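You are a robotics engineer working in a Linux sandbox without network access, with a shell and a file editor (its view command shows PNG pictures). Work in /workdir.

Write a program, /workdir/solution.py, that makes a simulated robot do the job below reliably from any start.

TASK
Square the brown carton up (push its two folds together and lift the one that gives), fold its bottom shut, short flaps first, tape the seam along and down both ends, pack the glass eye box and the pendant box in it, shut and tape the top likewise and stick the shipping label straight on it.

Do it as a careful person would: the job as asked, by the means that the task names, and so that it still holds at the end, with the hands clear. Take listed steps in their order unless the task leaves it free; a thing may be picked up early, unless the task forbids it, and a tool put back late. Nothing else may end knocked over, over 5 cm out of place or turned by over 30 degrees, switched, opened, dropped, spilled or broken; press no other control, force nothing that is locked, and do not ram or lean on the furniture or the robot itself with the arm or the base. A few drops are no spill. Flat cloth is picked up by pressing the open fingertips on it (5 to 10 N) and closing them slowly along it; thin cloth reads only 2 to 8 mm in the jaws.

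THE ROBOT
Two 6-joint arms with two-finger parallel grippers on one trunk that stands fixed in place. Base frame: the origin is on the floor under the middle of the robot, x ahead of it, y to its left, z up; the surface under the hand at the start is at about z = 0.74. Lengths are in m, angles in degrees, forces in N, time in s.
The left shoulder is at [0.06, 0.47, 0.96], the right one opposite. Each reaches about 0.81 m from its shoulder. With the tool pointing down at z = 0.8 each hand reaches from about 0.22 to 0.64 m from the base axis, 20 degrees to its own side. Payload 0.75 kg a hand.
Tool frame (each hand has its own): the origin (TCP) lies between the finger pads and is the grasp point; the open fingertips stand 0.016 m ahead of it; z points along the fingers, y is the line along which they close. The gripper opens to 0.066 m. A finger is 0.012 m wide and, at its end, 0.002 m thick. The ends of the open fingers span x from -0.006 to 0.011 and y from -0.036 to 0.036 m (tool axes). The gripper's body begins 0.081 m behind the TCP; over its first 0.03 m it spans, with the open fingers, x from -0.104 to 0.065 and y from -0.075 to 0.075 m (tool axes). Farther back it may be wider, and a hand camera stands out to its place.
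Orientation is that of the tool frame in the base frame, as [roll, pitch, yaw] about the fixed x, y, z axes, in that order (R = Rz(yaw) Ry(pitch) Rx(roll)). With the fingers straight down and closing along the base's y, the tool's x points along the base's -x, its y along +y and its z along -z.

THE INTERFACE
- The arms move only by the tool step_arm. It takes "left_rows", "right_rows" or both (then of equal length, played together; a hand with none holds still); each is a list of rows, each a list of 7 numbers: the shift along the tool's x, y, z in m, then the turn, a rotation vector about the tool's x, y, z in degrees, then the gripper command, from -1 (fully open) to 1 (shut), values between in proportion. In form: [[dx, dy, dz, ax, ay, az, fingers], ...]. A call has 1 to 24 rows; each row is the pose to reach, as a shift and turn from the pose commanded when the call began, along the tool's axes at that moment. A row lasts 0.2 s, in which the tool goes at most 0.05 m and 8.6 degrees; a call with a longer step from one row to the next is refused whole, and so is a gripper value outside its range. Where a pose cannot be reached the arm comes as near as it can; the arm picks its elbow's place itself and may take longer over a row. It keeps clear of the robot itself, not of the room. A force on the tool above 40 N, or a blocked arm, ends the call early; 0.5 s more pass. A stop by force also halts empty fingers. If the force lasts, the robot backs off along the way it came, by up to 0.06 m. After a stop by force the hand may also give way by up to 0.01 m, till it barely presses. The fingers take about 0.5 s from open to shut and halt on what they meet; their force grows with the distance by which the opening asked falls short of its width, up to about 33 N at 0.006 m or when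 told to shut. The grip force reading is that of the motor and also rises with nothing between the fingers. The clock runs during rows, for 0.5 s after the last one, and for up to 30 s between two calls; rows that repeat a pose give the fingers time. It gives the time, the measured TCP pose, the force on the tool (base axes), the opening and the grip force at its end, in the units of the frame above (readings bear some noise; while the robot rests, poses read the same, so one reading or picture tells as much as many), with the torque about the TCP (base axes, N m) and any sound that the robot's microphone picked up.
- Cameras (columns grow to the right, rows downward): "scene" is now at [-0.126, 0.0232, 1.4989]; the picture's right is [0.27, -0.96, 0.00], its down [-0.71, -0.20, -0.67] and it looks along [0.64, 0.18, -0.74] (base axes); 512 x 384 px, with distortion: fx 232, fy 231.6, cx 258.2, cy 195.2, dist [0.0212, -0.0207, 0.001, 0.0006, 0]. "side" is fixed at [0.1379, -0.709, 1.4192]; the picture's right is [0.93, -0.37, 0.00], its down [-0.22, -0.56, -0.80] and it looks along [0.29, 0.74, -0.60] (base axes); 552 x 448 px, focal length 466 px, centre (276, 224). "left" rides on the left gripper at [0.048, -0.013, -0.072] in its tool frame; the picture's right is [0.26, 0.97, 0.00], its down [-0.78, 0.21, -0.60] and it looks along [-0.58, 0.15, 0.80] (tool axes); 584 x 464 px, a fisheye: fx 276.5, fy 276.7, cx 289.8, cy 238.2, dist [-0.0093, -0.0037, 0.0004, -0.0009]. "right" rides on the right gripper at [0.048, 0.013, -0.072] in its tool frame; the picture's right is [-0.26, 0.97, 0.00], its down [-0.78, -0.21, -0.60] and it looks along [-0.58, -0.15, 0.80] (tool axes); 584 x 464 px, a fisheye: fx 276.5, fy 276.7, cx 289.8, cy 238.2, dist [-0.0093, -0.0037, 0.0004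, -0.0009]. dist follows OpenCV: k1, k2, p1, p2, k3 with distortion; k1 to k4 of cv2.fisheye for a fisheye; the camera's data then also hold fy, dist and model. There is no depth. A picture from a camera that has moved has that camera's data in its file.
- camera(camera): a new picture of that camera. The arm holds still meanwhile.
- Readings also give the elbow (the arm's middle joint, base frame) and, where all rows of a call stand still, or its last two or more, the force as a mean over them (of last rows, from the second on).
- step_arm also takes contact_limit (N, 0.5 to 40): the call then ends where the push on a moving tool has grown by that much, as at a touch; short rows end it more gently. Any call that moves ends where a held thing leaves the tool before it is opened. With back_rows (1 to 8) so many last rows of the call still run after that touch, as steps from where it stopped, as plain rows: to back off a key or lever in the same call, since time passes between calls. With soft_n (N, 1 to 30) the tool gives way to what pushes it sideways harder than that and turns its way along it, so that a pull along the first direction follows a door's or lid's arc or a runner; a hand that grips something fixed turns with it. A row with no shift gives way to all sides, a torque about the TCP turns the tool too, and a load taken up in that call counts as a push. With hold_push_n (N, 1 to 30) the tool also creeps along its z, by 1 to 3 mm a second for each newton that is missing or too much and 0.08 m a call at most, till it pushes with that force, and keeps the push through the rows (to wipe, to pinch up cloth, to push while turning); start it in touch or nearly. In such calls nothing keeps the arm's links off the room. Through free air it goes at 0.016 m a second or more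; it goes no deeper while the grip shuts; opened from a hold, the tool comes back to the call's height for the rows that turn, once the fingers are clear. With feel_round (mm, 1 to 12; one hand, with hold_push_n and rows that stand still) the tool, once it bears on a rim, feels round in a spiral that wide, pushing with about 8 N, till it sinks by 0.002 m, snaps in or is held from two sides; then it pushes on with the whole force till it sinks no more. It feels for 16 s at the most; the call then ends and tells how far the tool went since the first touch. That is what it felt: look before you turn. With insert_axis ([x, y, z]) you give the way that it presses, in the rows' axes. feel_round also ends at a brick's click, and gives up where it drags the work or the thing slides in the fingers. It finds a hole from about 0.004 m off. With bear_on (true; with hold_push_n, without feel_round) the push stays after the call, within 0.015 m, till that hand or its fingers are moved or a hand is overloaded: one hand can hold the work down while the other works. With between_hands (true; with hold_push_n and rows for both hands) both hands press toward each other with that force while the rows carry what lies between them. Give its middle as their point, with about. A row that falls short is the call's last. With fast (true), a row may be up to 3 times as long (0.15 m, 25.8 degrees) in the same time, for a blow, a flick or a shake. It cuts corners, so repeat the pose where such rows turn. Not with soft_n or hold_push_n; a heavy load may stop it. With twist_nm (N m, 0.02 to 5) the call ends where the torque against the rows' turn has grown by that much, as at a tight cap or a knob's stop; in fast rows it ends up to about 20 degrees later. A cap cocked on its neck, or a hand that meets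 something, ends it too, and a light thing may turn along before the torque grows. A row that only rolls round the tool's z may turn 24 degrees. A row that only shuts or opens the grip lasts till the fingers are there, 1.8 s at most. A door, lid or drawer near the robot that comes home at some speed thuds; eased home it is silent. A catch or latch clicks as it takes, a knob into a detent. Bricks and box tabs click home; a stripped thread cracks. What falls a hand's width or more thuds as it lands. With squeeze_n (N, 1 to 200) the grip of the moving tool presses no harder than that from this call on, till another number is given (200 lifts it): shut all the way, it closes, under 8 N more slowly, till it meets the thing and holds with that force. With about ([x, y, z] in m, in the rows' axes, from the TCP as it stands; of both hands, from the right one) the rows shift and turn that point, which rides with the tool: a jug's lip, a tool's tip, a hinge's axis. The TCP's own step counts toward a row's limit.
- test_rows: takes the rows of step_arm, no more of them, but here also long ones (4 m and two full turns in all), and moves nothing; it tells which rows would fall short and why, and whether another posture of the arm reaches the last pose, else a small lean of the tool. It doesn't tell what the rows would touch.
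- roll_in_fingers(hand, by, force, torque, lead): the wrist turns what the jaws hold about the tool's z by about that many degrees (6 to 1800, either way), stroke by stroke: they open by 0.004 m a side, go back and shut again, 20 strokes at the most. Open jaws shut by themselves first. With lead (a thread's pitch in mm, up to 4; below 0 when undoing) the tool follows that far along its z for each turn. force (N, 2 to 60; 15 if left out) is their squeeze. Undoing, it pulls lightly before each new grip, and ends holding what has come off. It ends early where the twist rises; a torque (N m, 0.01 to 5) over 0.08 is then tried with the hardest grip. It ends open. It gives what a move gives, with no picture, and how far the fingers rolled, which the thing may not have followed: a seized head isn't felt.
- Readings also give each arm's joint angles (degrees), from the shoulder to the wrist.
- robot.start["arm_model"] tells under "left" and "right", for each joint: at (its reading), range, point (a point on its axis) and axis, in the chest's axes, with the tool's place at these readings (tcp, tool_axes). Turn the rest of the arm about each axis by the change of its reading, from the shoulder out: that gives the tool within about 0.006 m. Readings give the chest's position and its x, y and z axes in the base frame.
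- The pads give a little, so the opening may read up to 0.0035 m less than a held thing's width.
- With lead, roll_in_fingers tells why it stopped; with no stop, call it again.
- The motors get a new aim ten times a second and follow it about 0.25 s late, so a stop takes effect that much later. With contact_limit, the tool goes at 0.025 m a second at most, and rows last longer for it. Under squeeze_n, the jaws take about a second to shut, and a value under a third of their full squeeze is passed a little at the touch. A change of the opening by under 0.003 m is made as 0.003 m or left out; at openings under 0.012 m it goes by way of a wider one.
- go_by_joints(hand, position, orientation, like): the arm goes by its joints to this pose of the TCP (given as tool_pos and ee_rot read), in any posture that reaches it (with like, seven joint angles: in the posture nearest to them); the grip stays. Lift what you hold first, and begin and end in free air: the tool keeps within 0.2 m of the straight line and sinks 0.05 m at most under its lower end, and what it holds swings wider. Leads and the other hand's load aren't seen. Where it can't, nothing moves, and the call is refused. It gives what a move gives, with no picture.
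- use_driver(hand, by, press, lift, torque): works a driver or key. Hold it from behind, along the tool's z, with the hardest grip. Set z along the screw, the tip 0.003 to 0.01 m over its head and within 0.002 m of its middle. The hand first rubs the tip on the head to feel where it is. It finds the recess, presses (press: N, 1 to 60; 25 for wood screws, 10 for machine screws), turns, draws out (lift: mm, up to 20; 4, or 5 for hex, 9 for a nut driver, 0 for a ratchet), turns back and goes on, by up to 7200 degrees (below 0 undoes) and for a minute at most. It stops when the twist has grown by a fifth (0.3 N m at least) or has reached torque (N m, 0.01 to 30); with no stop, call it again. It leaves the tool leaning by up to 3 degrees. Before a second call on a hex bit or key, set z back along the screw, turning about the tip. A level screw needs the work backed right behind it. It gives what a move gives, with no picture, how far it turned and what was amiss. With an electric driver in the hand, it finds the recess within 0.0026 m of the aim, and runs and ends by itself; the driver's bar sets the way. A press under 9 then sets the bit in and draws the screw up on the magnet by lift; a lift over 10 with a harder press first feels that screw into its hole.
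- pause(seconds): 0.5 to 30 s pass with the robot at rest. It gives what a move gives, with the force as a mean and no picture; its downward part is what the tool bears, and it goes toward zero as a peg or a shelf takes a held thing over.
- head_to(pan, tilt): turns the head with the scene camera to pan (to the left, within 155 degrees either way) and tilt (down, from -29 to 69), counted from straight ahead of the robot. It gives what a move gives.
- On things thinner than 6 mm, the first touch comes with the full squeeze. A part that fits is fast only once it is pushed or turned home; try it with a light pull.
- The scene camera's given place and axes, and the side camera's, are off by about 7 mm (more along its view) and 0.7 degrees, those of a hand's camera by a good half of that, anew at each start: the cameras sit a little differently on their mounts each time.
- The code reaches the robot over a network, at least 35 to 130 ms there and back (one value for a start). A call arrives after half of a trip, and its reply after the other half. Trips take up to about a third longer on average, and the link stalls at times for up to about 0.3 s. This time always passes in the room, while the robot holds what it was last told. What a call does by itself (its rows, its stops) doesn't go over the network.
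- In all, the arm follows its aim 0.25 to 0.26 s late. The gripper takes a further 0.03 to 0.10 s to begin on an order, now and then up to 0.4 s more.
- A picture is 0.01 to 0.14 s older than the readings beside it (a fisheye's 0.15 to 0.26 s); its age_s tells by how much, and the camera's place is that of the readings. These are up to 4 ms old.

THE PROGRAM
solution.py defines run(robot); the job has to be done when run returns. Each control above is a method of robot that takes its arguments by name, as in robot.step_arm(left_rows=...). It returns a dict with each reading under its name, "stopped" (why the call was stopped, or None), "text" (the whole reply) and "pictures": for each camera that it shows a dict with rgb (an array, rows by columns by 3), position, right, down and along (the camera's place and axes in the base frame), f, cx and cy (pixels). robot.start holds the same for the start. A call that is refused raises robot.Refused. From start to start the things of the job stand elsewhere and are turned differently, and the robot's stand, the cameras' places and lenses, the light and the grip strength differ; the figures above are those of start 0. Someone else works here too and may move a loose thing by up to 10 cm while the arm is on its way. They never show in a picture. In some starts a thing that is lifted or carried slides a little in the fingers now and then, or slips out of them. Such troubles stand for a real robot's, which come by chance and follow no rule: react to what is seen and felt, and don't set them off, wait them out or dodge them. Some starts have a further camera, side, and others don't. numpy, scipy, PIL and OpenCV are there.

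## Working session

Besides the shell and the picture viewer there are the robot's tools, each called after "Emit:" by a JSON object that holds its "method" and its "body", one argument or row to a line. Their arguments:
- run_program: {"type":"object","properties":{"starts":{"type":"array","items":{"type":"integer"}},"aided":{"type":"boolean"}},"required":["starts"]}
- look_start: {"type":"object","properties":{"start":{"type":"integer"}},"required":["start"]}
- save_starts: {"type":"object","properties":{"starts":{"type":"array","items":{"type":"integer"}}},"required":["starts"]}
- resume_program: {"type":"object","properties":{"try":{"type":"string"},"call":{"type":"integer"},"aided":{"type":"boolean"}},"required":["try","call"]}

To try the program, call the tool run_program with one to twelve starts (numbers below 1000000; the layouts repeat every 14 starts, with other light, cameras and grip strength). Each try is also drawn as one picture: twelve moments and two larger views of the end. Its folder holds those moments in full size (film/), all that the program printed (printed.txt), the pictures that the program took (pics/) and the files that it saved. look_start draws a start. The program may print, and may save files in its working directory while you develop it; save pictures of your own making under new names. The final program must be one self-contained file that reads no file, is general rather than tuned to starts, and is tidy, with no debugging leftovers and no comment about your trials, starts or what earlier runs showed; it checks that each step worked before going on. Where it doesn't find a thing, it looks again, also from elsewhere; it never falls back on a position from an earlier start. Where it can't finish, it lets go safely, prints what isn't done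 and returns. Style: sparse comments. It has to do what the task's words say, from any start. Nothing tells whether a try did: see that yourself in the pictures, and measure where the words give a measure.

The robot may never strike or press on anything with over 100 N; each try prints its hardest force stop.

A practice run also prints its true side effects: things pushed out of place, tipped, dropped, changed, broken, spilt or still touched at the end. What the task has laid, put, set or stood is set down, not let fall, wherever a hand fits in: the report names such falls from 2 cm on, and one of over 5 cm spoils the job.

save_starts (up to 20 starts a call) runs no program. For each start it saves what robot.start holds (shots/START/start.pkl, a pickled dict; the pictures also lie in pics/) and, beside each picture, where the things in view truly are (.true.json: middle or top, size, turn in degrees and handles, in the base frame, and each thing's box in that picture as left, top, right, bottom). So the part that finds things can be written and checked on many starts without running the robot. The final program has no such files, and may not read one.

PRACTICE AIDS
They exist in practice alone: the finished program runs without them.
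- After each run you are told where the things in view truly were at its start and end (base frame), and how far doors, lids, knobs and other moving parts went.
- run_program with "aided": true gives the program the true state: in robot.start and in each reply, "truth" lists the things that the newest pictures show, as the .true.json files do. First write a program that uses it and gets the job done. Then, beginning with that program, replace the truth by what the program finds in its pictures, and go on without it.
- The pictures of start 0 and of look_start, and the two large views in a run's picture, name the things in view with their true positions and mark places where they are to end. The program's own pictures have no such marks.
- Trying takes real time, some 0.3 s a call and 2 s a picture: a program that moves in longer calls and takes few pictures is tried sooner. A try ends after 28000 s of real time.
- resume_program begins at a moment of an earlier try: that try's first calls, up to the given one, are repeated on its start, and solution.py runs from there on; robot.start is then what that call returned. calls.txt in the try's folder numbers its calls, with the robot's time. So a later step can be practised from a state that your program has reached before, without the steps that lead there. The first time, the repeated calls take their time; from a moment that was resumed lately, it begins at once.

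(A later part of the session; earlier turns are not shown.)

```bash
cd /workdir && ls dev runs 2>/dev/null | head -80
```

```text
dev:
cal.pkl
cam.py
core0.py
core1.py
dry.py
e0.py
e1.py
e2.py
e3.py
e4.py
e5.py
e6.py
e7.py
e8.py
fit0.py
geo.py
kin.py
last.sh
lg.sh
mk.sh
mont.py

runs:
002_start0
003_start0
003_start1
003_start3
004_start0
005_start0
006_start1
007_start1
008_start1
009_start1
010_start1
011_start1
012_start1
013_start1
014_start1
015_start1
016_start1
017_start1
018_start1
019_start1
020_start1
021_start1
022_start1
023_start1
024_start1
025_start1
026_start1
```

```bash
cd /workdir && cat dev/kin.py dev/geo.py dev/core1.py
```

```text
import numpy as np, time, pickle, cv2
from scipy.spatial.transform import Rotation as Rot
np.set_printoptions(precision=4,suppress=True,linewidth=160)
X,Y,Z=np.eye(3)
SIDE={'left':1.0,'right':-1.0}
def unit(v):
    v=np.asarray(v,float); return v/np.linalg.norm(v)
def rpy(a): return Rot.from_euler('xyz', a, degrees=True).as_matrix()
def rot(axis,deg): return Rot.from_rotvec(unit(axis)*deg,degrees=True).as_matrix()
def rv(R): return Rot.from_matrix(R).as_rotvec(degrees=True)
def frame(z, y):
    z=unit(z); y=np.array(y,float); y=unit(y-z*(y@z))
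    return np.c_[np.cross(y,z),y,z]
DOWN=frame(-Z,Y)
LIM=np.array([[-175,175],[-104,70],[2,178],[-175,175],[-105,126],[-175,175.]])
def shoulder(h): return np.array([0.06,0.47*SIDE[h],0.96])
def fk(h,q):
    s=-SIDE[h]
    R1=rot(Z,s*q[0]); R2=R1@rot(Y,q[1]); e=shoulder(h)+R2@[0.05955,0,0.3]
    R3=R2@rot(Y,q[2]); w=e+R3@[0,0,0.3]
    R=R3@rot(Z,s*q[3])@rot(Y,q[4])@rot(Z,s*q[5])
    return w+0.1997*R[:,2],R,e,w
def ik(h,p,R,near=None):
    s=-SIDE[h]; w=np.asarray(p)-0.1997*R[:,2]-shoulder(h)
    a=np.hypot(0.05955,0.3); off=np.arctan2(0.05955,0.3); d=np.linalg.norm(w)
    c=(d*d-a*a-0.09)/(2*a*0.3)
    if abs(c)>1: return None
    b=np.arccos(c); r=np.hypot(w[0],w[1])
    q2=np.arctan2(r,w[2])-np.arctan2(0.3*np.sin(b),a+0.3*np.cos(b))-off; q4=b+off
    az=np.arctan2(w[1],w[0])
    M=(rot(Z,np.degrees(az))@rot(Y,np.degrees(q2+q4))).T@R
    t=np.arccos(np.clip(M[2,2],-1,1)); u=np.arctan2(M[1,2],M[0,2]); v=np.arctan2(M[2,1],-M[2,0])
    wrap=lambda x:(x+180)%360-180
    out=[]
    for f in (0,1):
        q=np.degrees([s*az,q2,q4,s*(u+f*np.pi),t*(1-2*f),s*(v+f*np.pi)]); q[[3,5]]=wrap(q[[3,5]])
        if near is not None: q[[3,5]]=near[[3,5]]+wrap(q[[3,5]]-near[[3,5]])
        out.append(q)
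    if near is None: return out[0] if abs(out[0][3])<120 else out[1]
    return min(out,key=lambda q:np.abs(q-near).sum())
def margin(q): return -99 if q is None else min((q-LIM[:,0]).min(),(LIM[:,1]-q).min())
def box_points(lo,hi,gap=0.012):
    axes=[np.linspace(a,b,max(2,int(np.ceil((b-a)/gap))+1)) for a,b in zip(lo,hi)]
    P=np.stack(np.meshgrid(*axes),-1).reshape(-1,3)
    return P[(np.isclose(P,lo)|np.isclose(P,hi)).any(1)]
BODY=np.vstack([box_points(np.array(a)/1000,np.array(b)/1000,0.02) for a,b in [
    ((-28,-75,-94),(25,75,-67)),((-38,-30,-132),(15,30,-94)),((-125,-25,-130),(-60,25,-85)),((40,-28,-88),(65,28,-66)),((-22,-22,-200),(22,22,-132))]])
def finger_points(width):
    P=[]
    for t in np.linspace(0,1,6):
        for x in np.linspace(-3.5-23.5*t,8.5+21.5*t,3):
            for y in (0,2+25*t): P+=[(x,s*(width*500+y),16-61*t) for s in (-1,1)]
    return np.array(P)/1000
def hand_points(p,R,width): return p+np.vstack([BODY,finger_points(width)])@R.T
def box_distance(P,centre,R,size):
    d=np.abs((P-centre)@R)-np.array(size)/2
    return np.linalg.norm(np.maximum(d,0),axis=-1)+np.minimum(d.max(-1),0)
LOG=open('log.txt','w')
def log(*a): print(*a,file=LOG,flush=True)
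class Bot:
    def __init__(s, robot, cal, state=None):
        s.r=robot; s.o=robot.start; s.cal=cal; s.calls=0; s.T={}
        s.raw={h:(np.array(s.o[h+'_tool_pos']),rpy(s.o[h+'_ee_rot'])) for h in SIDE}
        s.p={h:s.pos(h) for h in SIDE}; s.R={h:s.ori(h) for h in SIDE}
        s.g={h:-1 for h in SIDE}; s.fr={h:np.zeros(6) for h in SIDE}
        if state: s.raw,s.p,s.R,s.g,s.calls,s.T,s.fr=pickle.load(open(state,'rb'))
        s.upd(s.o)
    def upd(s,o):
        for t in o.get('truth',[]): s.T[t['name']]=t
    def save(s,name):
        pickle.dump((s.raw,s.p,s.R,s.g,s.calls,s.T,s.fr),open(name+'.pkl','wb')); log('SAVED',name,'call',s.calls)
    def err(s,h,q):
        c=s.cal[h]; p0,R0,_,_=fk(h,q); p1,R1,_,_=fk(h,q+c[:6]); return p1-p0+c[12:]/1000,R1@R0.T
    def pos(s,h): return np.array(s.o[h+'_tool_pos'])+s.err(h,s.q(h))[0]
    def ori(s,h): return s.err(h,s.q(h))[1]@rpy(s.o[h+'_ee_rot'])
    def F(s,h): return np.array(s.o[h+'_ft_force'])
    def q(s,h): return np.delete(s.o[h+'_joint angles'],2)
    def play(s,paths,**kw):
        n=max(len(v) for v in paths.values())
        paths={h:list(v)+[v[-1]]*(n-len(v)) for h,v in paths.items()}
        raw={}
        for h,v in paths.items():
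            c=s.cal[h]; raw[h]=[]; fr=s.fr[h]
            q=ik(h,s.p[h]-c[12:]/1000,s.R[h],s.q(h)+c[:6])
            if q is None: q=s.q(h)+c[:6]
            for p,R,g in v:
                q2=ik(h,p-c[12:]/1000,R,q)
                if q2 is None or margin(q2-c[:6])<0: raise RuntimeError(f'limit {h} {p} {q2}')
                fr=np.clip(fr+(q2-q)/0.15,-1,1); q=q2
                _,_,e,w=fk(h,q); tau=(7.9*np.hypot(*(e-shoulder(h))[:2])*1.17+11*np.hypot(*(w-shoulder(h))[:2]))
                ff=fr*[0.08,0.075*tau,0.35,0.1,0.15,0.15]-[0,SAG[h]*tau,0,0,0,0]
                raw[h].append((*fk(h,q-c[:6]+ff)[:2],g,fr))
        for i in range(0,n,24):
            rows={h+'_rows':[[*(s.raw[h][1].T@(p-s.raw[h][0])),*rv(s.raw[h][1].T@R),g] for p,R,g,_ in v[i:i+24]] for h,v in raw.items()}
            s.o=o=s.r.step_arm(**rows,**kw); s.calls+=1; s.upd(o); why=o['stopped']
            for h,v in paths.items():
                old=s.raw[h]; s.p[h],s.R[h],s.g[h]=v[i:i+24][-1]; s.raw[h]=raw[h][i:i+24][-1][:2]; s.fr[h]=raw[h][i:i+24][-1][3]
                if why or (np.linalg.norm(s.p[h]-s.pos(h))>0.08):
                    s.p[h],s.R[h]=s.pos(h),s.ori(h); s.raw[h]=m=(np.array(o[h+'_tool_pos']),rpy(o[h+'_ee_rot'])); s.fr[h]=np.zeros(6)
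                    if why and "row's line" in why:
                        k=i+int(why.split('row ')[1].split()[0].strip(':,'))-1
                        a=raw[h][k-1] if k>i else old; z=raw[h][k]; d=z[0]-a[0]
                        t=(m[0]-a[0])@d/(d@d+1e-12); s.raw[h]=(a[0]+t*d,z[1]); s.R[h]=v[k][1]; s.fr[h]=z[3]
            extra=[l for l in o['text'].split('\n') if l.split(':')[0].split('_')[0] not in('left','right','clock','chest position','chest axes','head pan, tilt') and 'joints allow' not in l and 'stops so far' not in l]
            extra=[l.replace("the force on the tool changed by as much as was asked; the commanded pose now lies on the row's line, as far along as the tool got",'TOUCH') for l in extra]
            extra=[l[:60] for l in extra]
            for h in paths: log(s.calls,f"{o['clock']:.0f}",h[0],s.p[h].round(3),'e',((s.pos(h)-s.p[h])*1000).round().astype(int),rv(s.ori(h)@s.R[h].T).round().astype(int),'F',s.F(h).round().astype(int),'w',round(o[h+'_width']*1000,1),*extra)
            if why: return why
    def line(s,h,p,R,g,n):
        p0,R0=s.p[h],s.R[h]; w=rv(R@R0.T)
        return [(p0+(p-p0)*i/n,Rot.from_rotvec(w*i/n,degrees=True).as_matrix()@R0,g) for i in range(1,n+1)]
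    def go(s,step=0.032,turn=6,hold=0,kw={},**t):
        T={};n=1
        for h,a in t.items():
            a=tuple(a)+(None,)*(3-len(a))
            p=s.p[h] if a[0] is None else np.array(a[0],float); R=s.R[h] if a[1] is None else a[1]; g=s.g[h] if a[2] is None else a[2]
            T[h]=(p,R,g); n=max(n,int(np.ceil(max(np.linalg.norm(p-s.p[h])/step,np.linalg.norm(rv(R@s.R[h].T))/turn))))
        return s.play({h:s.line(h,*T[h],n)+[T[h]]*hold for h in T},**kw)
    def move(s,h,p=None,R=None,g=None,step=0.032,turn=6,hold=0,**kw):
        return s.go(step,turn,hold,kw,**{h:(p,R,g)})
    def by(s,h,d,**kw): return s.move(h,s.p[h]+d,**kw)
    def reach(s,h,p,R=None,g=None,tol=0.002,**kw):
        p=np.array(p,float); s.move(h,p,R,g,**kw)
        for _ in range(4):
            e=p-s.pos(h)
            if np.linalg.norm(e)<tol: break
            s.by(h,e*0.8)
    def look(s,*cs):
        for c in cs:
            o=s.r.camera(camera=c); s.calls+=1; s.upd(o)
        return o['pictures'][c]
    def pause(s,t):
        s.o=s.r.pause(seconds=t); s.calls+=1; s.upd(s.o)
    def show(s,tag='',*names):
        T=s.T; c=T.get('brown carton')
        short=lambda n:''.join(w[0] if w!='back' else 'k' for w in n.split()[2:4])
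        log('TRUTH',s.calls,tag,c and (c['centre'],c['yaw'],c['tilt']),' '.join(f"{short(n)}={T[n]['now']:.0f}" for n in sorted(T,key=lambda n:n.split()[3:4]) if 'now' in T[n]))
        for n in names: log('   ',T.get(n))
SAG={'left':0.11,'right':0.03}
CAL=pickle.load(open('/workdir/dev/cal.pkl','rb'))
def tool(az,tilt,roll=0): return rot(Z,az)@rot(Y,-tilt)@DOWN@rot(Z,roll)
def calpic(b,h,c):
    dp,dR=b.err(h,b.q(h)); p=np.array(b.o[h+'_tool_pos']); R=rpy(b.o[h+'_ee_rot']); m=b.cal[h]
    c=dict(c); Q=dR@R@Rot.from_rotvec(m[6:9],degrees=True).as_matrix()@R.T
    c['position']=p+dp+dR@(c['position']-p+R@m[9:12]/1000)
    for k in('right','down','along'): c[k]=Q@c[k]
    return c
def camto(h,cam,target,up):
    z=unit(np.array(target)-cam); A=frame(z,-np.array(up,float))
    s=SIDE[h]; M=np.array([[0.26*s,0.97,0],[-0.78,0.21*s,-0.6],[-0.58,0.15*s,0.8]]).T
    u,_,v=np.linalg.svd(M); R=A@(u@v).T
    return cam-R@[0.048,-0.013*s,-0.072],R
def tip(p,R): return np.array(p,float)-R@[0.0025,0,0.016]
def tipof(b,h): return b.pos(h)+b.ori(h)@[0.0025,0,0.016]
def aim(h,target,R,d):
    s=SIDE[h]; return np.array(target)-d*(R@unit([-0.58,0.15*s,0.8]))-R@[0.048,-0.013*s,-0.072]
ROLLER=np.array([0.1425,-0.0515,0.002])
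def gunR(az,beta): return rot(Z,az)@rot(Y,beta)@rot(X,90)
def truegun(b,guess):
    t=b.T['red tape gun']; c=np.array(t['centre']); h=np.array(t['handles'][0])
    from scipy.optimize import least_squares
    def f(w):
        R=Rot.from_rotvec(w).as_matrix()@guess
        return [*(R@[-0.094,-0.0165,0]+c-h)*1000,*(R[:2,0]@[-np.sin(np.radians(t['yaw'])),np.cos(np.radians(t['yaw']))]*100,),np.degrees(np.arccos(R[2,2]))-t['tilt'],*w*3]
    return c,Rot.from_rotvec(least_squares(f,np.zeros(3)).x).as_matrix()@guess
def inhand(b,guess):
    c,R=truegun(b,b.ori('right')@guess); b.G=(b.ori('right').T@(c+R@ROLLER-b.pos('right')),b.ori('right').T@R); log('inhand',b.G[0],rv(DOWN@b.G[1]))
def byroller(b,p,az,beta):
    R=gunR(az,beta)@b.G[1].T; return np.array(p)-R@b.G[0],R,1
def roller(b): return b.pos('right')+b.ori('right')@b.G[0]
def rollpath(b,pts,step=0.01,turn=3):
    out=[]
    for a,c in zip(pts,pts[1:]):
        n=int(max(np.linalg.norm(np.subtract(c[0],a[0]))/step,abs(c[1]-a[1])/turn,abs(c[2]-a[2])/turn))+1
        out+=[byroller(b,*[np.array(u)+(np.array(v)-np.array(u))*i/n for u,v in zip(a,c)]) for i in range(1,n+1)]
    return out
def jgo(b,hold=0,**t):
    Q={};n=1
    for h,(p,R,g) in t.items():
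        c=b.cal[h]; off=c[12:]/1000; q0=ik(h,b.p[h]-off,b.R[h],b.q(h)+c[:6]); q=ik(h,np.array(p)-off,R)
        if q is None: raise RuntimeError(f'unreachable {h} {p}')
        f=q*[1,1,1,1,-1,1]; f[[3,5]]=(f[[3,5]]+360)%360-180
        q=q if q[4]>0 else f; Q[h]=(q0,q,g,off)
        S=[fk(h,q0+(q-q0)*u)[:2] for u in np.linspace(0,1,11)]
        n=max(n,int(np.abs(q-q0).max()/9)+1,*[int(10*max(np.linalg.norm(a[0]-c[0])/0.035,np.linalg.norm(rv(a[1].T@c[1]))/6.5))+1 for a,c in zip(S,S[1:])])
    return b.play({h:[(fk(h,q0+(q-q0)*u)[0]+off,fk(h,q0+(q-q0)*u)[1],g) for u in [*np.arange(1,n+1)/n,*[1]*hold]] for h,(q0,q,g,off) in Q.items()})
def cframe(b):
    T=b.T; L=np.array(T['brown carton left wall']['centre']); Rr=np.array(T['brown carton right wall']['centre'])
    u=Rr-L; az=np.degrees(np.arctan2(u[1],u[0])); c=(L+Rr)/2; c[2]+=0.043
    return c,az,rot(Z,az)
```

```bash
cd /workdir && cat dev/e7.py dev/e8.py dev/mk.sh dev/dry.py dev/last.sh dev/lg.sh
```

```text
def run(robot):
    b=Bot(robot,CAL[1],'/workdir/runs/011_start1/free.pkl'); b.show()
    T=b.T; L=np.array(T['brown carton left wall']['centre']); Rr=np.array(T['brown carton right wall']['centre'])
    c=(L+Rr)/2; yaw=T['brown carton']['yaw']+90
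    def hands(c,yaw,ang,g,back=0,lean=0,bend=0,tilt=(72,72),up=0.05):
        out={}; Q=rot(Z,yaw)@rot(Y,ang)
        for (h,s),t in zip(SIDE.items(),tilt):
            F=Q@rot(X,lean); B=F@rot(Z,-s*bend); R=B@tool(0,t); out[h]=(c+F@[-0.039,0,up]+B@[-0.07,0,0]+Q@[0,s*0.1068,0]-back*R[:,2],R,g)
        return out
    jgo(b,**hands(c+[0,0,0.14],yaw,0,-0.6,0.07,12)); log(b.q("left"),b.q("right"))
    b.go(**hands(c,yaw,0,-0.6,0.06,12)); b.go(step=0.01,**hands(c,yaw,0,-0.6,0,12)); b.look('scene'); b.show('touch')
    b.go(hold=4,**hands(c,yaw,0,1,0,12)); b.look('scene'); b.show('pinch')
    c=c+[0,0.019,0.003]; b.go(step=0.005,turn=2,**hands(c,yaw,0,1)); b.look('scene'); b.show('square')
    b.save('pinch')
    goal=np.array([0.38,-0.07,0]); P=[]
    for t in np.linspace(0,1,5)[1:]: P.append(hands(c+[0,0,0.025*t],yaw,0,1))
    for t in np.linspace(0,1,25)[1:]:
        a=np.radians(90*t); p=c*(1-t)+goal*t; p[2]=0.74+0.02+0.137*np.sin(a)+0.095*np.cos(a)
        P.append(hands(p,yaw,90*t,1,bend=42*min(1,1.5*t)))
    b.play({h:[q[h] for q in P] for h in SIDE}); b.look('scene'); b.show('up','brown carton'); log(b.q("left"),b.q("right"))
    p[2]=0.875; b.go(step=0.005,**hands(p,yaw,90,1,bend=42)); b.look('scene'); b.show('down','brown carton')
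    b.save('down')
    b.go(hold=3,**hands(p,yaw,90,-0.6,bend=25)); b.go(**hands(p,yaw,90,-0.6,0,bend=25,tilt=(100,125),up=0)); b.look('scene'); b.show('free','brown carton')
    b.go(hold=4,**hands(p,yaw,90,1,0,bend=15,tilt=(100,125),up=0))
    b.play({h:[hands(p+[0.03*t,0,0.008],yaw+(50-yaw)*t,90,1,0,bend=15,tilt=(100,125),up=0)[h] for t in np.linspace(0,1,20)] for h in SIDE})
    p=p+[0.03,0,0]
    b.go(hold=3,**hands(p,50,90,1,0,bend=0,tilt=(100,125),up=0)); b.go(hold=3,**hands(p,50,90,-0.6,0,bend=0,tilt=(100,125),up=0)); b.look('scene'); b.show('yawed','brown carton')
    b.save('stood')
def run(robot):
    b=Bot(robot,CAL[1],'/workdir/runs/025_start1/down.pkl'); b.show()
    b.go(hold=3,**{h:(b.p[h]+[0,-0.012*SIDE[h],0.008],None,-0.6) for h in SIDE}); b.go(**{h:(b.p[h]-0.05*b.R[h][:,2]+[0,0.01*SIDE[h],0],) for h in SIDE}); b.look('scene'); b.show()
    c,az,Q=cframe(b); log(c,az)
    def at(h,th,r=0.062,up=0,tilt=45):
        s=-SIDE[h]; a=np.radians(th); R=Q@tool(90+90*s,tilt)
        return (tip(c+Q@[s*(0.1068-r*np.sin(a)+0.006*np.cos(a)),0,-0.004+r*np.cos(a)+0.004*np.sin(a)+up],R),R,-1)
    jgo(b,**{h:at(h,-50,up=0.08) for h in SIDE})
    b.go(**{h:at(h,-50) for h in SIDE}); b.save('ready')
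    for t0,t1 in ((-50,30),(30,92)):
        b.play({h:[at(h,t) for t in np.linspace(t0,t1,14)] for h in SIDE}); b.look('scene'); b.show(t1)
    b.save('short90')
    b.pause(2); b.go(step=0.008,**{h:at(h,60,up=0.04) for h in SIDE}); b.look('scene'); b.show('rel')
    for h,o,seq in (('right','left',((120,2),(140,2),(140,10))),('left','right',((140,0),(150,2)))):
        b.move(o,*at(o,0,up=0.05))
        for t1,T in seq:
            b.move(h,*at(h,45,tilt=30),step=0.008); b.play({h:[at(h,t,tilt=30-15*u) for u,t in zip(np.linspace(0,1,12),np.linspace(45,t1,12))]}); b.look('scene'); b.show(t1)
            if T: b.pause(T)
            b.move(h,*at(h,70,up=0.04,tilt=30),step=0.008); b.look('scene'); b.show('rel')
    b.save('short')
#!/bin/bash
# mk.sh X.py START [state.pkl]
cd /workdir/dev; cat kin.py geo.py core1.py $1 > ../solution.py
cat >> ../solution.py <<'F'
_run=run
def run(robot):
    if type(robot).__name__=='Fake': return _run(robot)
    try: _run(robot)
    except Exception as e:
        import traceback; log('ERROR',repr(e),[f.lineno for f in traceback.extract_tb(e.__traceback__)])
F
rm -f ../tmp/m.png; shift; [ -n "$1" ] && python3 dry.py $@
#!/usr/bin/env python3
# dry run of solution.py on an ideal robot: dry.py START|state.pkl
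import sys,os,pickle,json,glob,numpy as np,traceback
os.makedirs('/workdir/tmp/dry',exist_ok=True); os.chdir('/workdir/tmp/dry')
G={}; exec(open('/workdir/dev/geo.py').read().join(['import numpy as np\n','']),G); exec(open('/workdir/solution.py').read(),G); globals().update({k:v for k,v in G.items() if not k.startswith('__')})
start=int(sys.argv[1]); state=sys.argv[2] if len(sys.argv)>2 else None
class Fake:
    class Refused(Exception): pass
    def __init__(s):
        s.o=pickle.load(open(f'/workdir/shots/{start}/start.pkl','rb')); s.T={}
        for f in glob.glob(f'/workdir/shots/{start}/pics/*.true.json'):
            for t in json.load(open(f))['things']: s.T[t['name']]=t
        if start==1: s.T['red tape gun']={'name':'red tape gun','centre':[0.58,-0.384,0.769],'size':[0.307,0.125,0.058],'yaw':-1.0,'tilt':0,'handles':[[0.486,-0.399,0.769]]}
        s.raw={h:(np.array(s.o[h+'_tool_pos']),rpy(s.o[h+'_ee_rot'])) for h in SIDE}; s.g={h:-1 for h in SIDE}; s.n=0
        s.q={h:np.delete(s.o[h+'_joint angles'],2) for h in SIDE}
        if state:
            st=pickle.load(open('/workdir/runs/'+state,'rb')); s.raw=st[0]; s.g=st[3]; s.n=st[4]; s.T.update(st[5]); s.q={h:None for h in SIDE}
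        s.start=s.read(); s.n-=1
    def read(s):
        s.n+=1; o=dict(s.o); o.update(stopped=None,text='',truth=list(s.T.values()))
        for h,(p,R) in s.raw.items():
            s.q[h]=ik(h,p,R,s.q[h]); o[h+'_tool_pos']=p; o[h+'_ee_rot']=Rot.from_matrix(R).as_euler('xyz',degrees=True); o[h+'_joint angles']=np.insert(s.q[h],2,0)
        o['pictures']={c:o['pictures'].get(c,o['pictures']['scene']) for c in('left','right','scene','side')}
        return o
    def step_arm(s,**kw):
        worst={}; P={}
        n=len(kw.get('left_rows') or kw.get('right_rows')); base=dict(s.raw)
        for i in range(n):
            for h in SIDE:
                if h+'_rows' in kw:
                    r=kw[h+'_rows'][i]; p0,R0=base[h]; p=p0+R0@r[:3]; R=R0@Rot.from_rotvec(r[3:6],degrees=True).as_matrix()
                    w=rv(s.raw[h][1].T@R)
                    if np.linalg.norm(p-s.raw[h][0])>0.05 or (np.linalg.norm(w)>8.6): print(s.n+1,h,'ROW TOO LONG',i,p-s.raw[h][0],w)
                    s.raw[h]=(p,R); s.g[h]=r[6]; q=ik(h,p,R,s.q[h])
                    if np.abs(q-s.q[h]).max()>25: print(s.n+1,h,'joint jump',q.round())
                    s.q[h]=q
                    worst[h,'j6']=min(worst.get((h,'j6'),1),q[4]/1000)
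                c=CAL[start][h]; p,R,e,w=fk(h,s.q[h]+c[:6]); P[h]=hand_points(p+c[12:]/1000,R,0.033*(1-s.g[h]))
                if h+'_rows' not in kw: continue
                d={'table':P[h][:,2].min()-0.74,'platform':box_distance(np.vstack([P[h],w-[0,0,0.03]]),[-0.11,0,0.733],np.eye(3),[0.6,1.4,0.2]).min()}
                for k,t in s.T.items():
                    if 'size' in t and len(t['size'])==3 and 'carton' not in k and not(h=='right' and 'gun' in k): d[k]=box_distance(P[h],t['centre'],rot(Z,t['yaw']),t['size']).min()
                for k,v in d.items(): worst[h,k]=min(worst.get((h,k),1),v)
            worst['both','hands']=min(worst.get(('both','hands'),1),np.linalg.norm(P['left'][:,None]-P['right'],axis=-1).min()-0.01)
        for k,v in worst.items():
            if v<0.01: print(s.n+1,*k,round(v*1000))
        return s.read()
    def camera(s,camera): return s.read()
    def pause(s,seconds): return s.read()
    def head_to(s,**k): return s.read()
try: G['run'](Fake()); print('dry ok')
except Exception as e: print('DRY FAIL',repr(e),[f.lineno for f in traceback.extract_tb(e.__traceback__) if f.name=='run'],traceback.extract_tb(e.__traceback__)[-1]); os.system('tail -1 log.txt')
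#!/bin/bash
ls -dt /workdir/runs/*/ | head -1
#!/bin/bash
d=$(/workdir/dev/last.sh); echo $d; cut -c1-${1:-170} $d/log.txt
```

Emit:
{"method": "resume_program", "body": {
  "try": "025_start1",
  "call": 68,
  "aided": true
}}

```text
start 1: the program ran to its end; ended at 286 s after 43 calls; force stops 0; side effects: none; picture: runs/027_start1/film.png
truly, at the start (base frame, m): brown carton middle [0.39, -0.009, 0.742], turned -88.0 degrees; glass eye box middle [0.313, 0.257, 0.765], turned 107.0 degrees; brown carton inside top [0.352, -0.01, 0.836], turned -88.0 degrees; pendant box middle [0.423, 0.271, 0.76], turned -88.0 degrees; shipping label middle [0.579, 0.175, 0.815], turned -74.0 degrees; brown carton left bottom flap middle [0.303, 0.001, 0.749], turned to 0.0 degrees (shut 90.0, open 0.0); brown carton front bottom flap middle [0.299, -0.012, 0.742], turned to 0.0 degrees (shut 90.0, open 0.0); brown carton left wall middle [0.389, 0.004, 0.749], turned to 2.0 degrees (shut 90.0, open 0.0); brown carton back bottom flap middle [0.306, -0.197, 0.752], turned to 0.0 degrees (shut 90.0, open 0.0); brown carton back wall middle [0.396, -0.193, 0.752], turned to 178.0 degrees (shut 90.0, open 0.0); brown carton left top flap middle [0.475, 0.007, 0.749], turned to 0.0 degrees (shut 90.0, open 0.0); brown carton front top flap middle [0.48, -0.005, 0.742], turned to 0.0 degrees (shut 90.0, open 0.0); brown carton back top flap middle [0.486, -0.19, 0.752], turned to 0.0 degrees (shut 90.0, open 0.0); label feeder middle [0.604, 0.182, 0.777], turned -74.0 degrees
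truly, at the end (base frame, m): brown carton middle [0.373, -0.057, 0.876], turned 4.0 degrees; glass eye box middle [0.313, 0.257, 0.765], turned 107.0 degrees; brown carton inside top [0.366, 0.037, 0.914], turned 4.0 degrees; pendant box middle [0.423, 0.271, 0.76], turned -88.0 degrees; shipping label middle [0.579, 0.175, 0.815], turned -74.0 degrees; brown carton front bottom flap middle [0.373, -0.057, 0.967], turned to 0.2 degrees (shut 90.0, open 0.0); brown carton back bottom flap middle [0.388, 0.098, 0.953], turned to 44.2 degrees (shut 90.0, open 0.0); brown carton right bottom flap middle [0.502, 0.043, 0.96], turned to -20.9 degrees (shut 90.0, open 0.0); brown carton left bottom flap middle [0.26, 0.03, 0.961], turned to -15.2 degrees (shut 90.0, open 0.0); brown carton right wall middle [0.486, 0.044, 0.876], turned to 81.9 degrees (shut 90.0, open 0.0); brown carton left wall middle [0.273, 0.029, 0.876], turned to 81.9 degrees (shut 90.0, open 0.0); brown carton back wall middle [0.385, 0.131, 0.876], turned to 98.1 degrees (shut 90.0, open 0.0); brown carton front top flap middle [0.373, -0.057, 0.786], turned to 0.2 degrees (shut 90.0, open 0.0); brown carton right top flap middle [0.487, 0.044, 0.79], turned to -1.4 degrees (shut 90.0, open 0.0); brown carton left top flap middle [0.273, 0.029, 0.79], turned to 0.6 degrees (shut 90.0, open 0.0); brown carton back top flap middle [0.385, 0.13, 0.786], turned to 1.0 degrees (shut 90.0, open 0.0)
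truly, parts that move: brown carton left bottom flap turns from 90 (shut) to 0 (open) degrees: 0 at the start, -41.3 to 0 on the way, -15.2 at the end; brown carton front bottom flap turns from 90 (shut) to 0 (open) degrees: 0 at the start, 0 to 1.3 on the way, 0.2 at the end; brown carton left wall turns from 90 (shut) to 0 (open) degrees: 2 at the start, 2 to 90.8 on the way, 81.9 at the end; brown carton back bottom flap turns from 90 (shut) to 0 (open) degrees: 0 at the start, 0 to 87.6 on the way, 44.2 at the end; brown carton back wall turns from 90 (shut) to 0 (open) degrees: 178 at the start, 89.2 to 178 on the way, 98.1 at the end; brown carton left top flap turns from 90 (shut) to 0 (open) degrees: 0 at the start, 0 to 0.7 on the way, 0.6 at the end; brown carton front top flap turns from 90 (shut) to 0 (open) degrees: 0 at the start, -1.6 to 0.2 on the way, 0.2 at the end; brown carton back top flap turns from 90 (shut) to 0 (open) degrees: 0 at the start, 0 to 10.6 on the way, 1 at the end
```

```bash
cd /workdir && dev/lg.sh 150 | grep -v "^[0-9]* [0-9]* [lr] " ; dev/lg.sh 130 | tail -22; ls runs/027_start1/pics | head -30
```

```text
/workdir/runs/027_start1/
TRUTH 68  ([0.279, -0.073, 0.879], -88.0, 91) lb=-41 fb=0 kb=-0 rb=-42 lt=1 ft=0 kt=0 rt=0 lw=91 kw=89 rw=91
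TRUTH 71  ([0.289, -0.064, 0.876], -87.0, 90) lb=-21 fb=0 kb=-0 rb=-21 lt=1 ft=0 kt=0 rt=0 lw=87 kw=93 rw=87
[ 0.383 -0.063  0.919] -87.32457334397085
SAVED ready call 73
TRUTH 75 30 ([0.279, -0.099, 0.876], -28.0, 90) lb=-10 fb=0 kb=-0 rb=-12 lt=1 ft=0 kt=0 rt=0 lw=46 kw=134 rw=46
TRUTH 77 92 ([0.278, -0.105, 0.876], -3.0, 90) lb=-15 fb=0 kb=0 rb=-15 lt=1 ft=0 kt=0 rt=0 lw=28 kw=152 rw=28
SAVED short90 call 77
TRUTH 80 rel ([0.279, -0.118, 0.877], -2.0, 91) lb=-15 fb=0 kb=0 rb=-15 lt=1 ft=0 kt=0 rt=-0 lw=36 kw=144 rw=36
TRUTH 84 120 ([0.295, -0.098, 0.876], -3.0, 90) lb=-15 fb=1 kb=0 rb=-15 lt=1 ft=-2 kt=3 rt=-0 lw=49 kw=131 rw=49
TRUTH 87 rel ([0.295, -0.1, 0.876], -3.0, 90) lb=-15 fb=-0 kb=0 rb=-15 lt=1 ft=-0 kt=2 rt=-0 lw=60 kw=120 rw=60
TRUTH 90 140 ([0.295, -0.1, 0.876], -3.0, 90) lb=-15 fb=0 kb=0 rb=-15 lt=1 ft=-0 kt=2 rt=-0 lw=60 kw=120 rw=60
TRUTH 93 rel ([0.295, -0.1, 0.876], -3.0, 90) lb=-15 fb=0 kb=0 rb=-15 lt=1 ft=-0 kt=2 rt=-0 lw=61 kw=119 rw=61
TRUTH 96 140 ([0.295, -0.1, 0.876], -3.0, 90) lb=-15 fb=0 kb=0 rb=-15 lt=1 ft=-0 kt=2 rt=-0 lw=61 kw=119 rw=61
TRUTH 99 rel ([0.294, -0.1, 0.876], -3.0, 90) lb=-15 fb=0 kb=0 rb=-15 lt=1 ft=0 kt=2 rt=-0 lw=62 kw=118 rw=62
TRUTH 103 140 ([0.377, -0.059, 0.876], 1.0, 90) lb=-15 fb=-0 kb=88 rb=-21 lt=1 ft=-1 kt=5 rt=-1 lw=86 kw=94 rw=86
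TRUTH 105 rel ([0.376, -0.058, 0.876], 2.0, 90) lb=-15 fb=-0 kb=44 rb=-21 lt=1 ft=-0 kt=2 rt=-1 lw=85 kw=95 rw=85
TRUTH 108 150 ([0.376, -0.054, 0.876], 3.0, 90) lb=-15 fb=0 kb=66 rb=-21 lt=1 ft=-1 kt=3 rt=-1 lw=84 kw=96 rw=84
TRUTH 111 rel ([0.373, -0.057, 0.876], 4.0, 90) lb=-15 fb=0 kb=44 rb=-21 lt=1 ft=0 kt=1 rt=-1 lw=82 kw=98 rw=82
SAVED short call 111
88 237 r [ 0.386 -0.136  0.977] e [ 0 -4 -4] [0 0 0] F [4 3 0] w 66.1
89 240 r [ 0.386 -0.127  0.886] e [ 1 -2  4] [1 0 0] F [1 1 7] w 66.1
TRUTH 90 140 ([0.295, -0.1, 0.876], -3.0, 90) lb=-15 fb=0 kb=0 rb=-15 lt=1 ft=-0 kt=2 rt=-0 lw=60 kw=120 rw=60
92 246 r [ 0.386 -0.119  0.995] e [ 0 -4 -4] [0 1 0] F [ 1  1 -2] w 66.1
TRUTH 93 rel ([0.295, -0.1, 0.876], -3.0, 90) lb=-15 fb=0 kb=0 rb=-15 lt=1 ft=-0 kt=2 rt=-0 lw=61 kw=119 rw=61
94 247 r [ 0.386 -0.136  0.977] e [ 0 -3 -4] [0 0 0] F [ 4  2 -1] w 66.1
95 250 r [ 0.386 -0.127  0.886] e [ 0 -1  3] [1 0 0] F [0 1 6] w 66.1
TRUTH 96 140 ([0.295, -0.1, 0.876], -3.0, 90) lb=-15 fb=0 kb=0 rb=-15 lt=1 ft=-0 kt=2 rt=-0 lw=61 kw=119 rw=61
98 264 r [ 0.386 -0.119  0.995] e [ 0 -4 -5] [0 1 0] F [ 0  1 -3] w 66.1
TRUTH 99 rel ([0.294, -0.1, 0.876], -3.0, 90) lb=-15 fb=0 kb=0 rb=-15 lt=1 ft=0 kt=2 rt=-0 lw=62 kw=118 rw=62
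100 266 r [ 0.389 -0.185  1.04 ] e [ 1 -5 -4] [0 0 0] F [4 2 1] w 66.1
101 269 l [0.38  0.01  0.977] e [1 2 9] [-1  0 -1] F [-4  3  4] w 65.7
102 272 l [0.38  0.001 0.886] e [0 2 6] [-1  0 -1] F [ 0 -4  5] w 65.7
TRUTH 103 140 ([0.377, -0.059, 0.876], 1.0, 90) lb=-15 fb=-0 kb=88 rb=-21 lt=1 ft=-1 kt=5 rt=-1 lw=86 kw=94 rw=86
104 275 l [ 0.38  -0.007  0.995] e [ 5  6 -9] [1 1 0] F [ 1 -1 -2] w 66.1
TRUTH 105 rel ([0.376, -0.058, 0.876], 2.0, 90) lb=-15 fb=-0 kb=44 rb=-21 lt=1 ft=-0 kt=2 rt=-1 lw=85 kw=95 rw=85
106 277 l [0.38  0.01  0.977] e [ 5  5 -5] [1 1 1] F [ 6 -6  0] w 66.1
107 280 l [0.38  0.009 0.879] e [ 5 -1 11] [-1  0  1] F [ 4 -6  8] w 66.1
TRUTH 108 150 ([0.376, -0.054, 0.876], 3.0, 90) lb=-15 fb=0 kb=66 rb=-21 lt=1 ft=-1 kt=3 rt=-1 lw=84 kw=96 rw=84
110 286 l [ 0.38  -0.007  0.995] e [ 5  7 -7] [1 1 0] F [ 0 -1 -2] w 66.1
TRUTH 111 rel ([0.373, -0.057, 0.876], 4.0, 90) lb=-15 fb=0 kb=44 rb=-21 lt=1 ft=0 kt=1 rt=-1 lw=82 kw=98 rw=82
SAVED short call 111
091_scene.json
091_scene.png
094_scene.json
094_scene.png
098_scene.json
098_scene.png
100_scene.json
100_scene.png
103_scene.json
103_scene.png
107_scene.json
107_scene.png
110_scene.json
110_scene.png
113_scene.json
113_scene.png
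116_scene.json
116_scene.png
119_scene.json
119_scene.png
123_scene.json
123_scene.png
127_scene.json
127_scene.png
129_scene.json
129_scene.png
132_scene.json
132_scene.png
135_scene.json
135_scene.png
```

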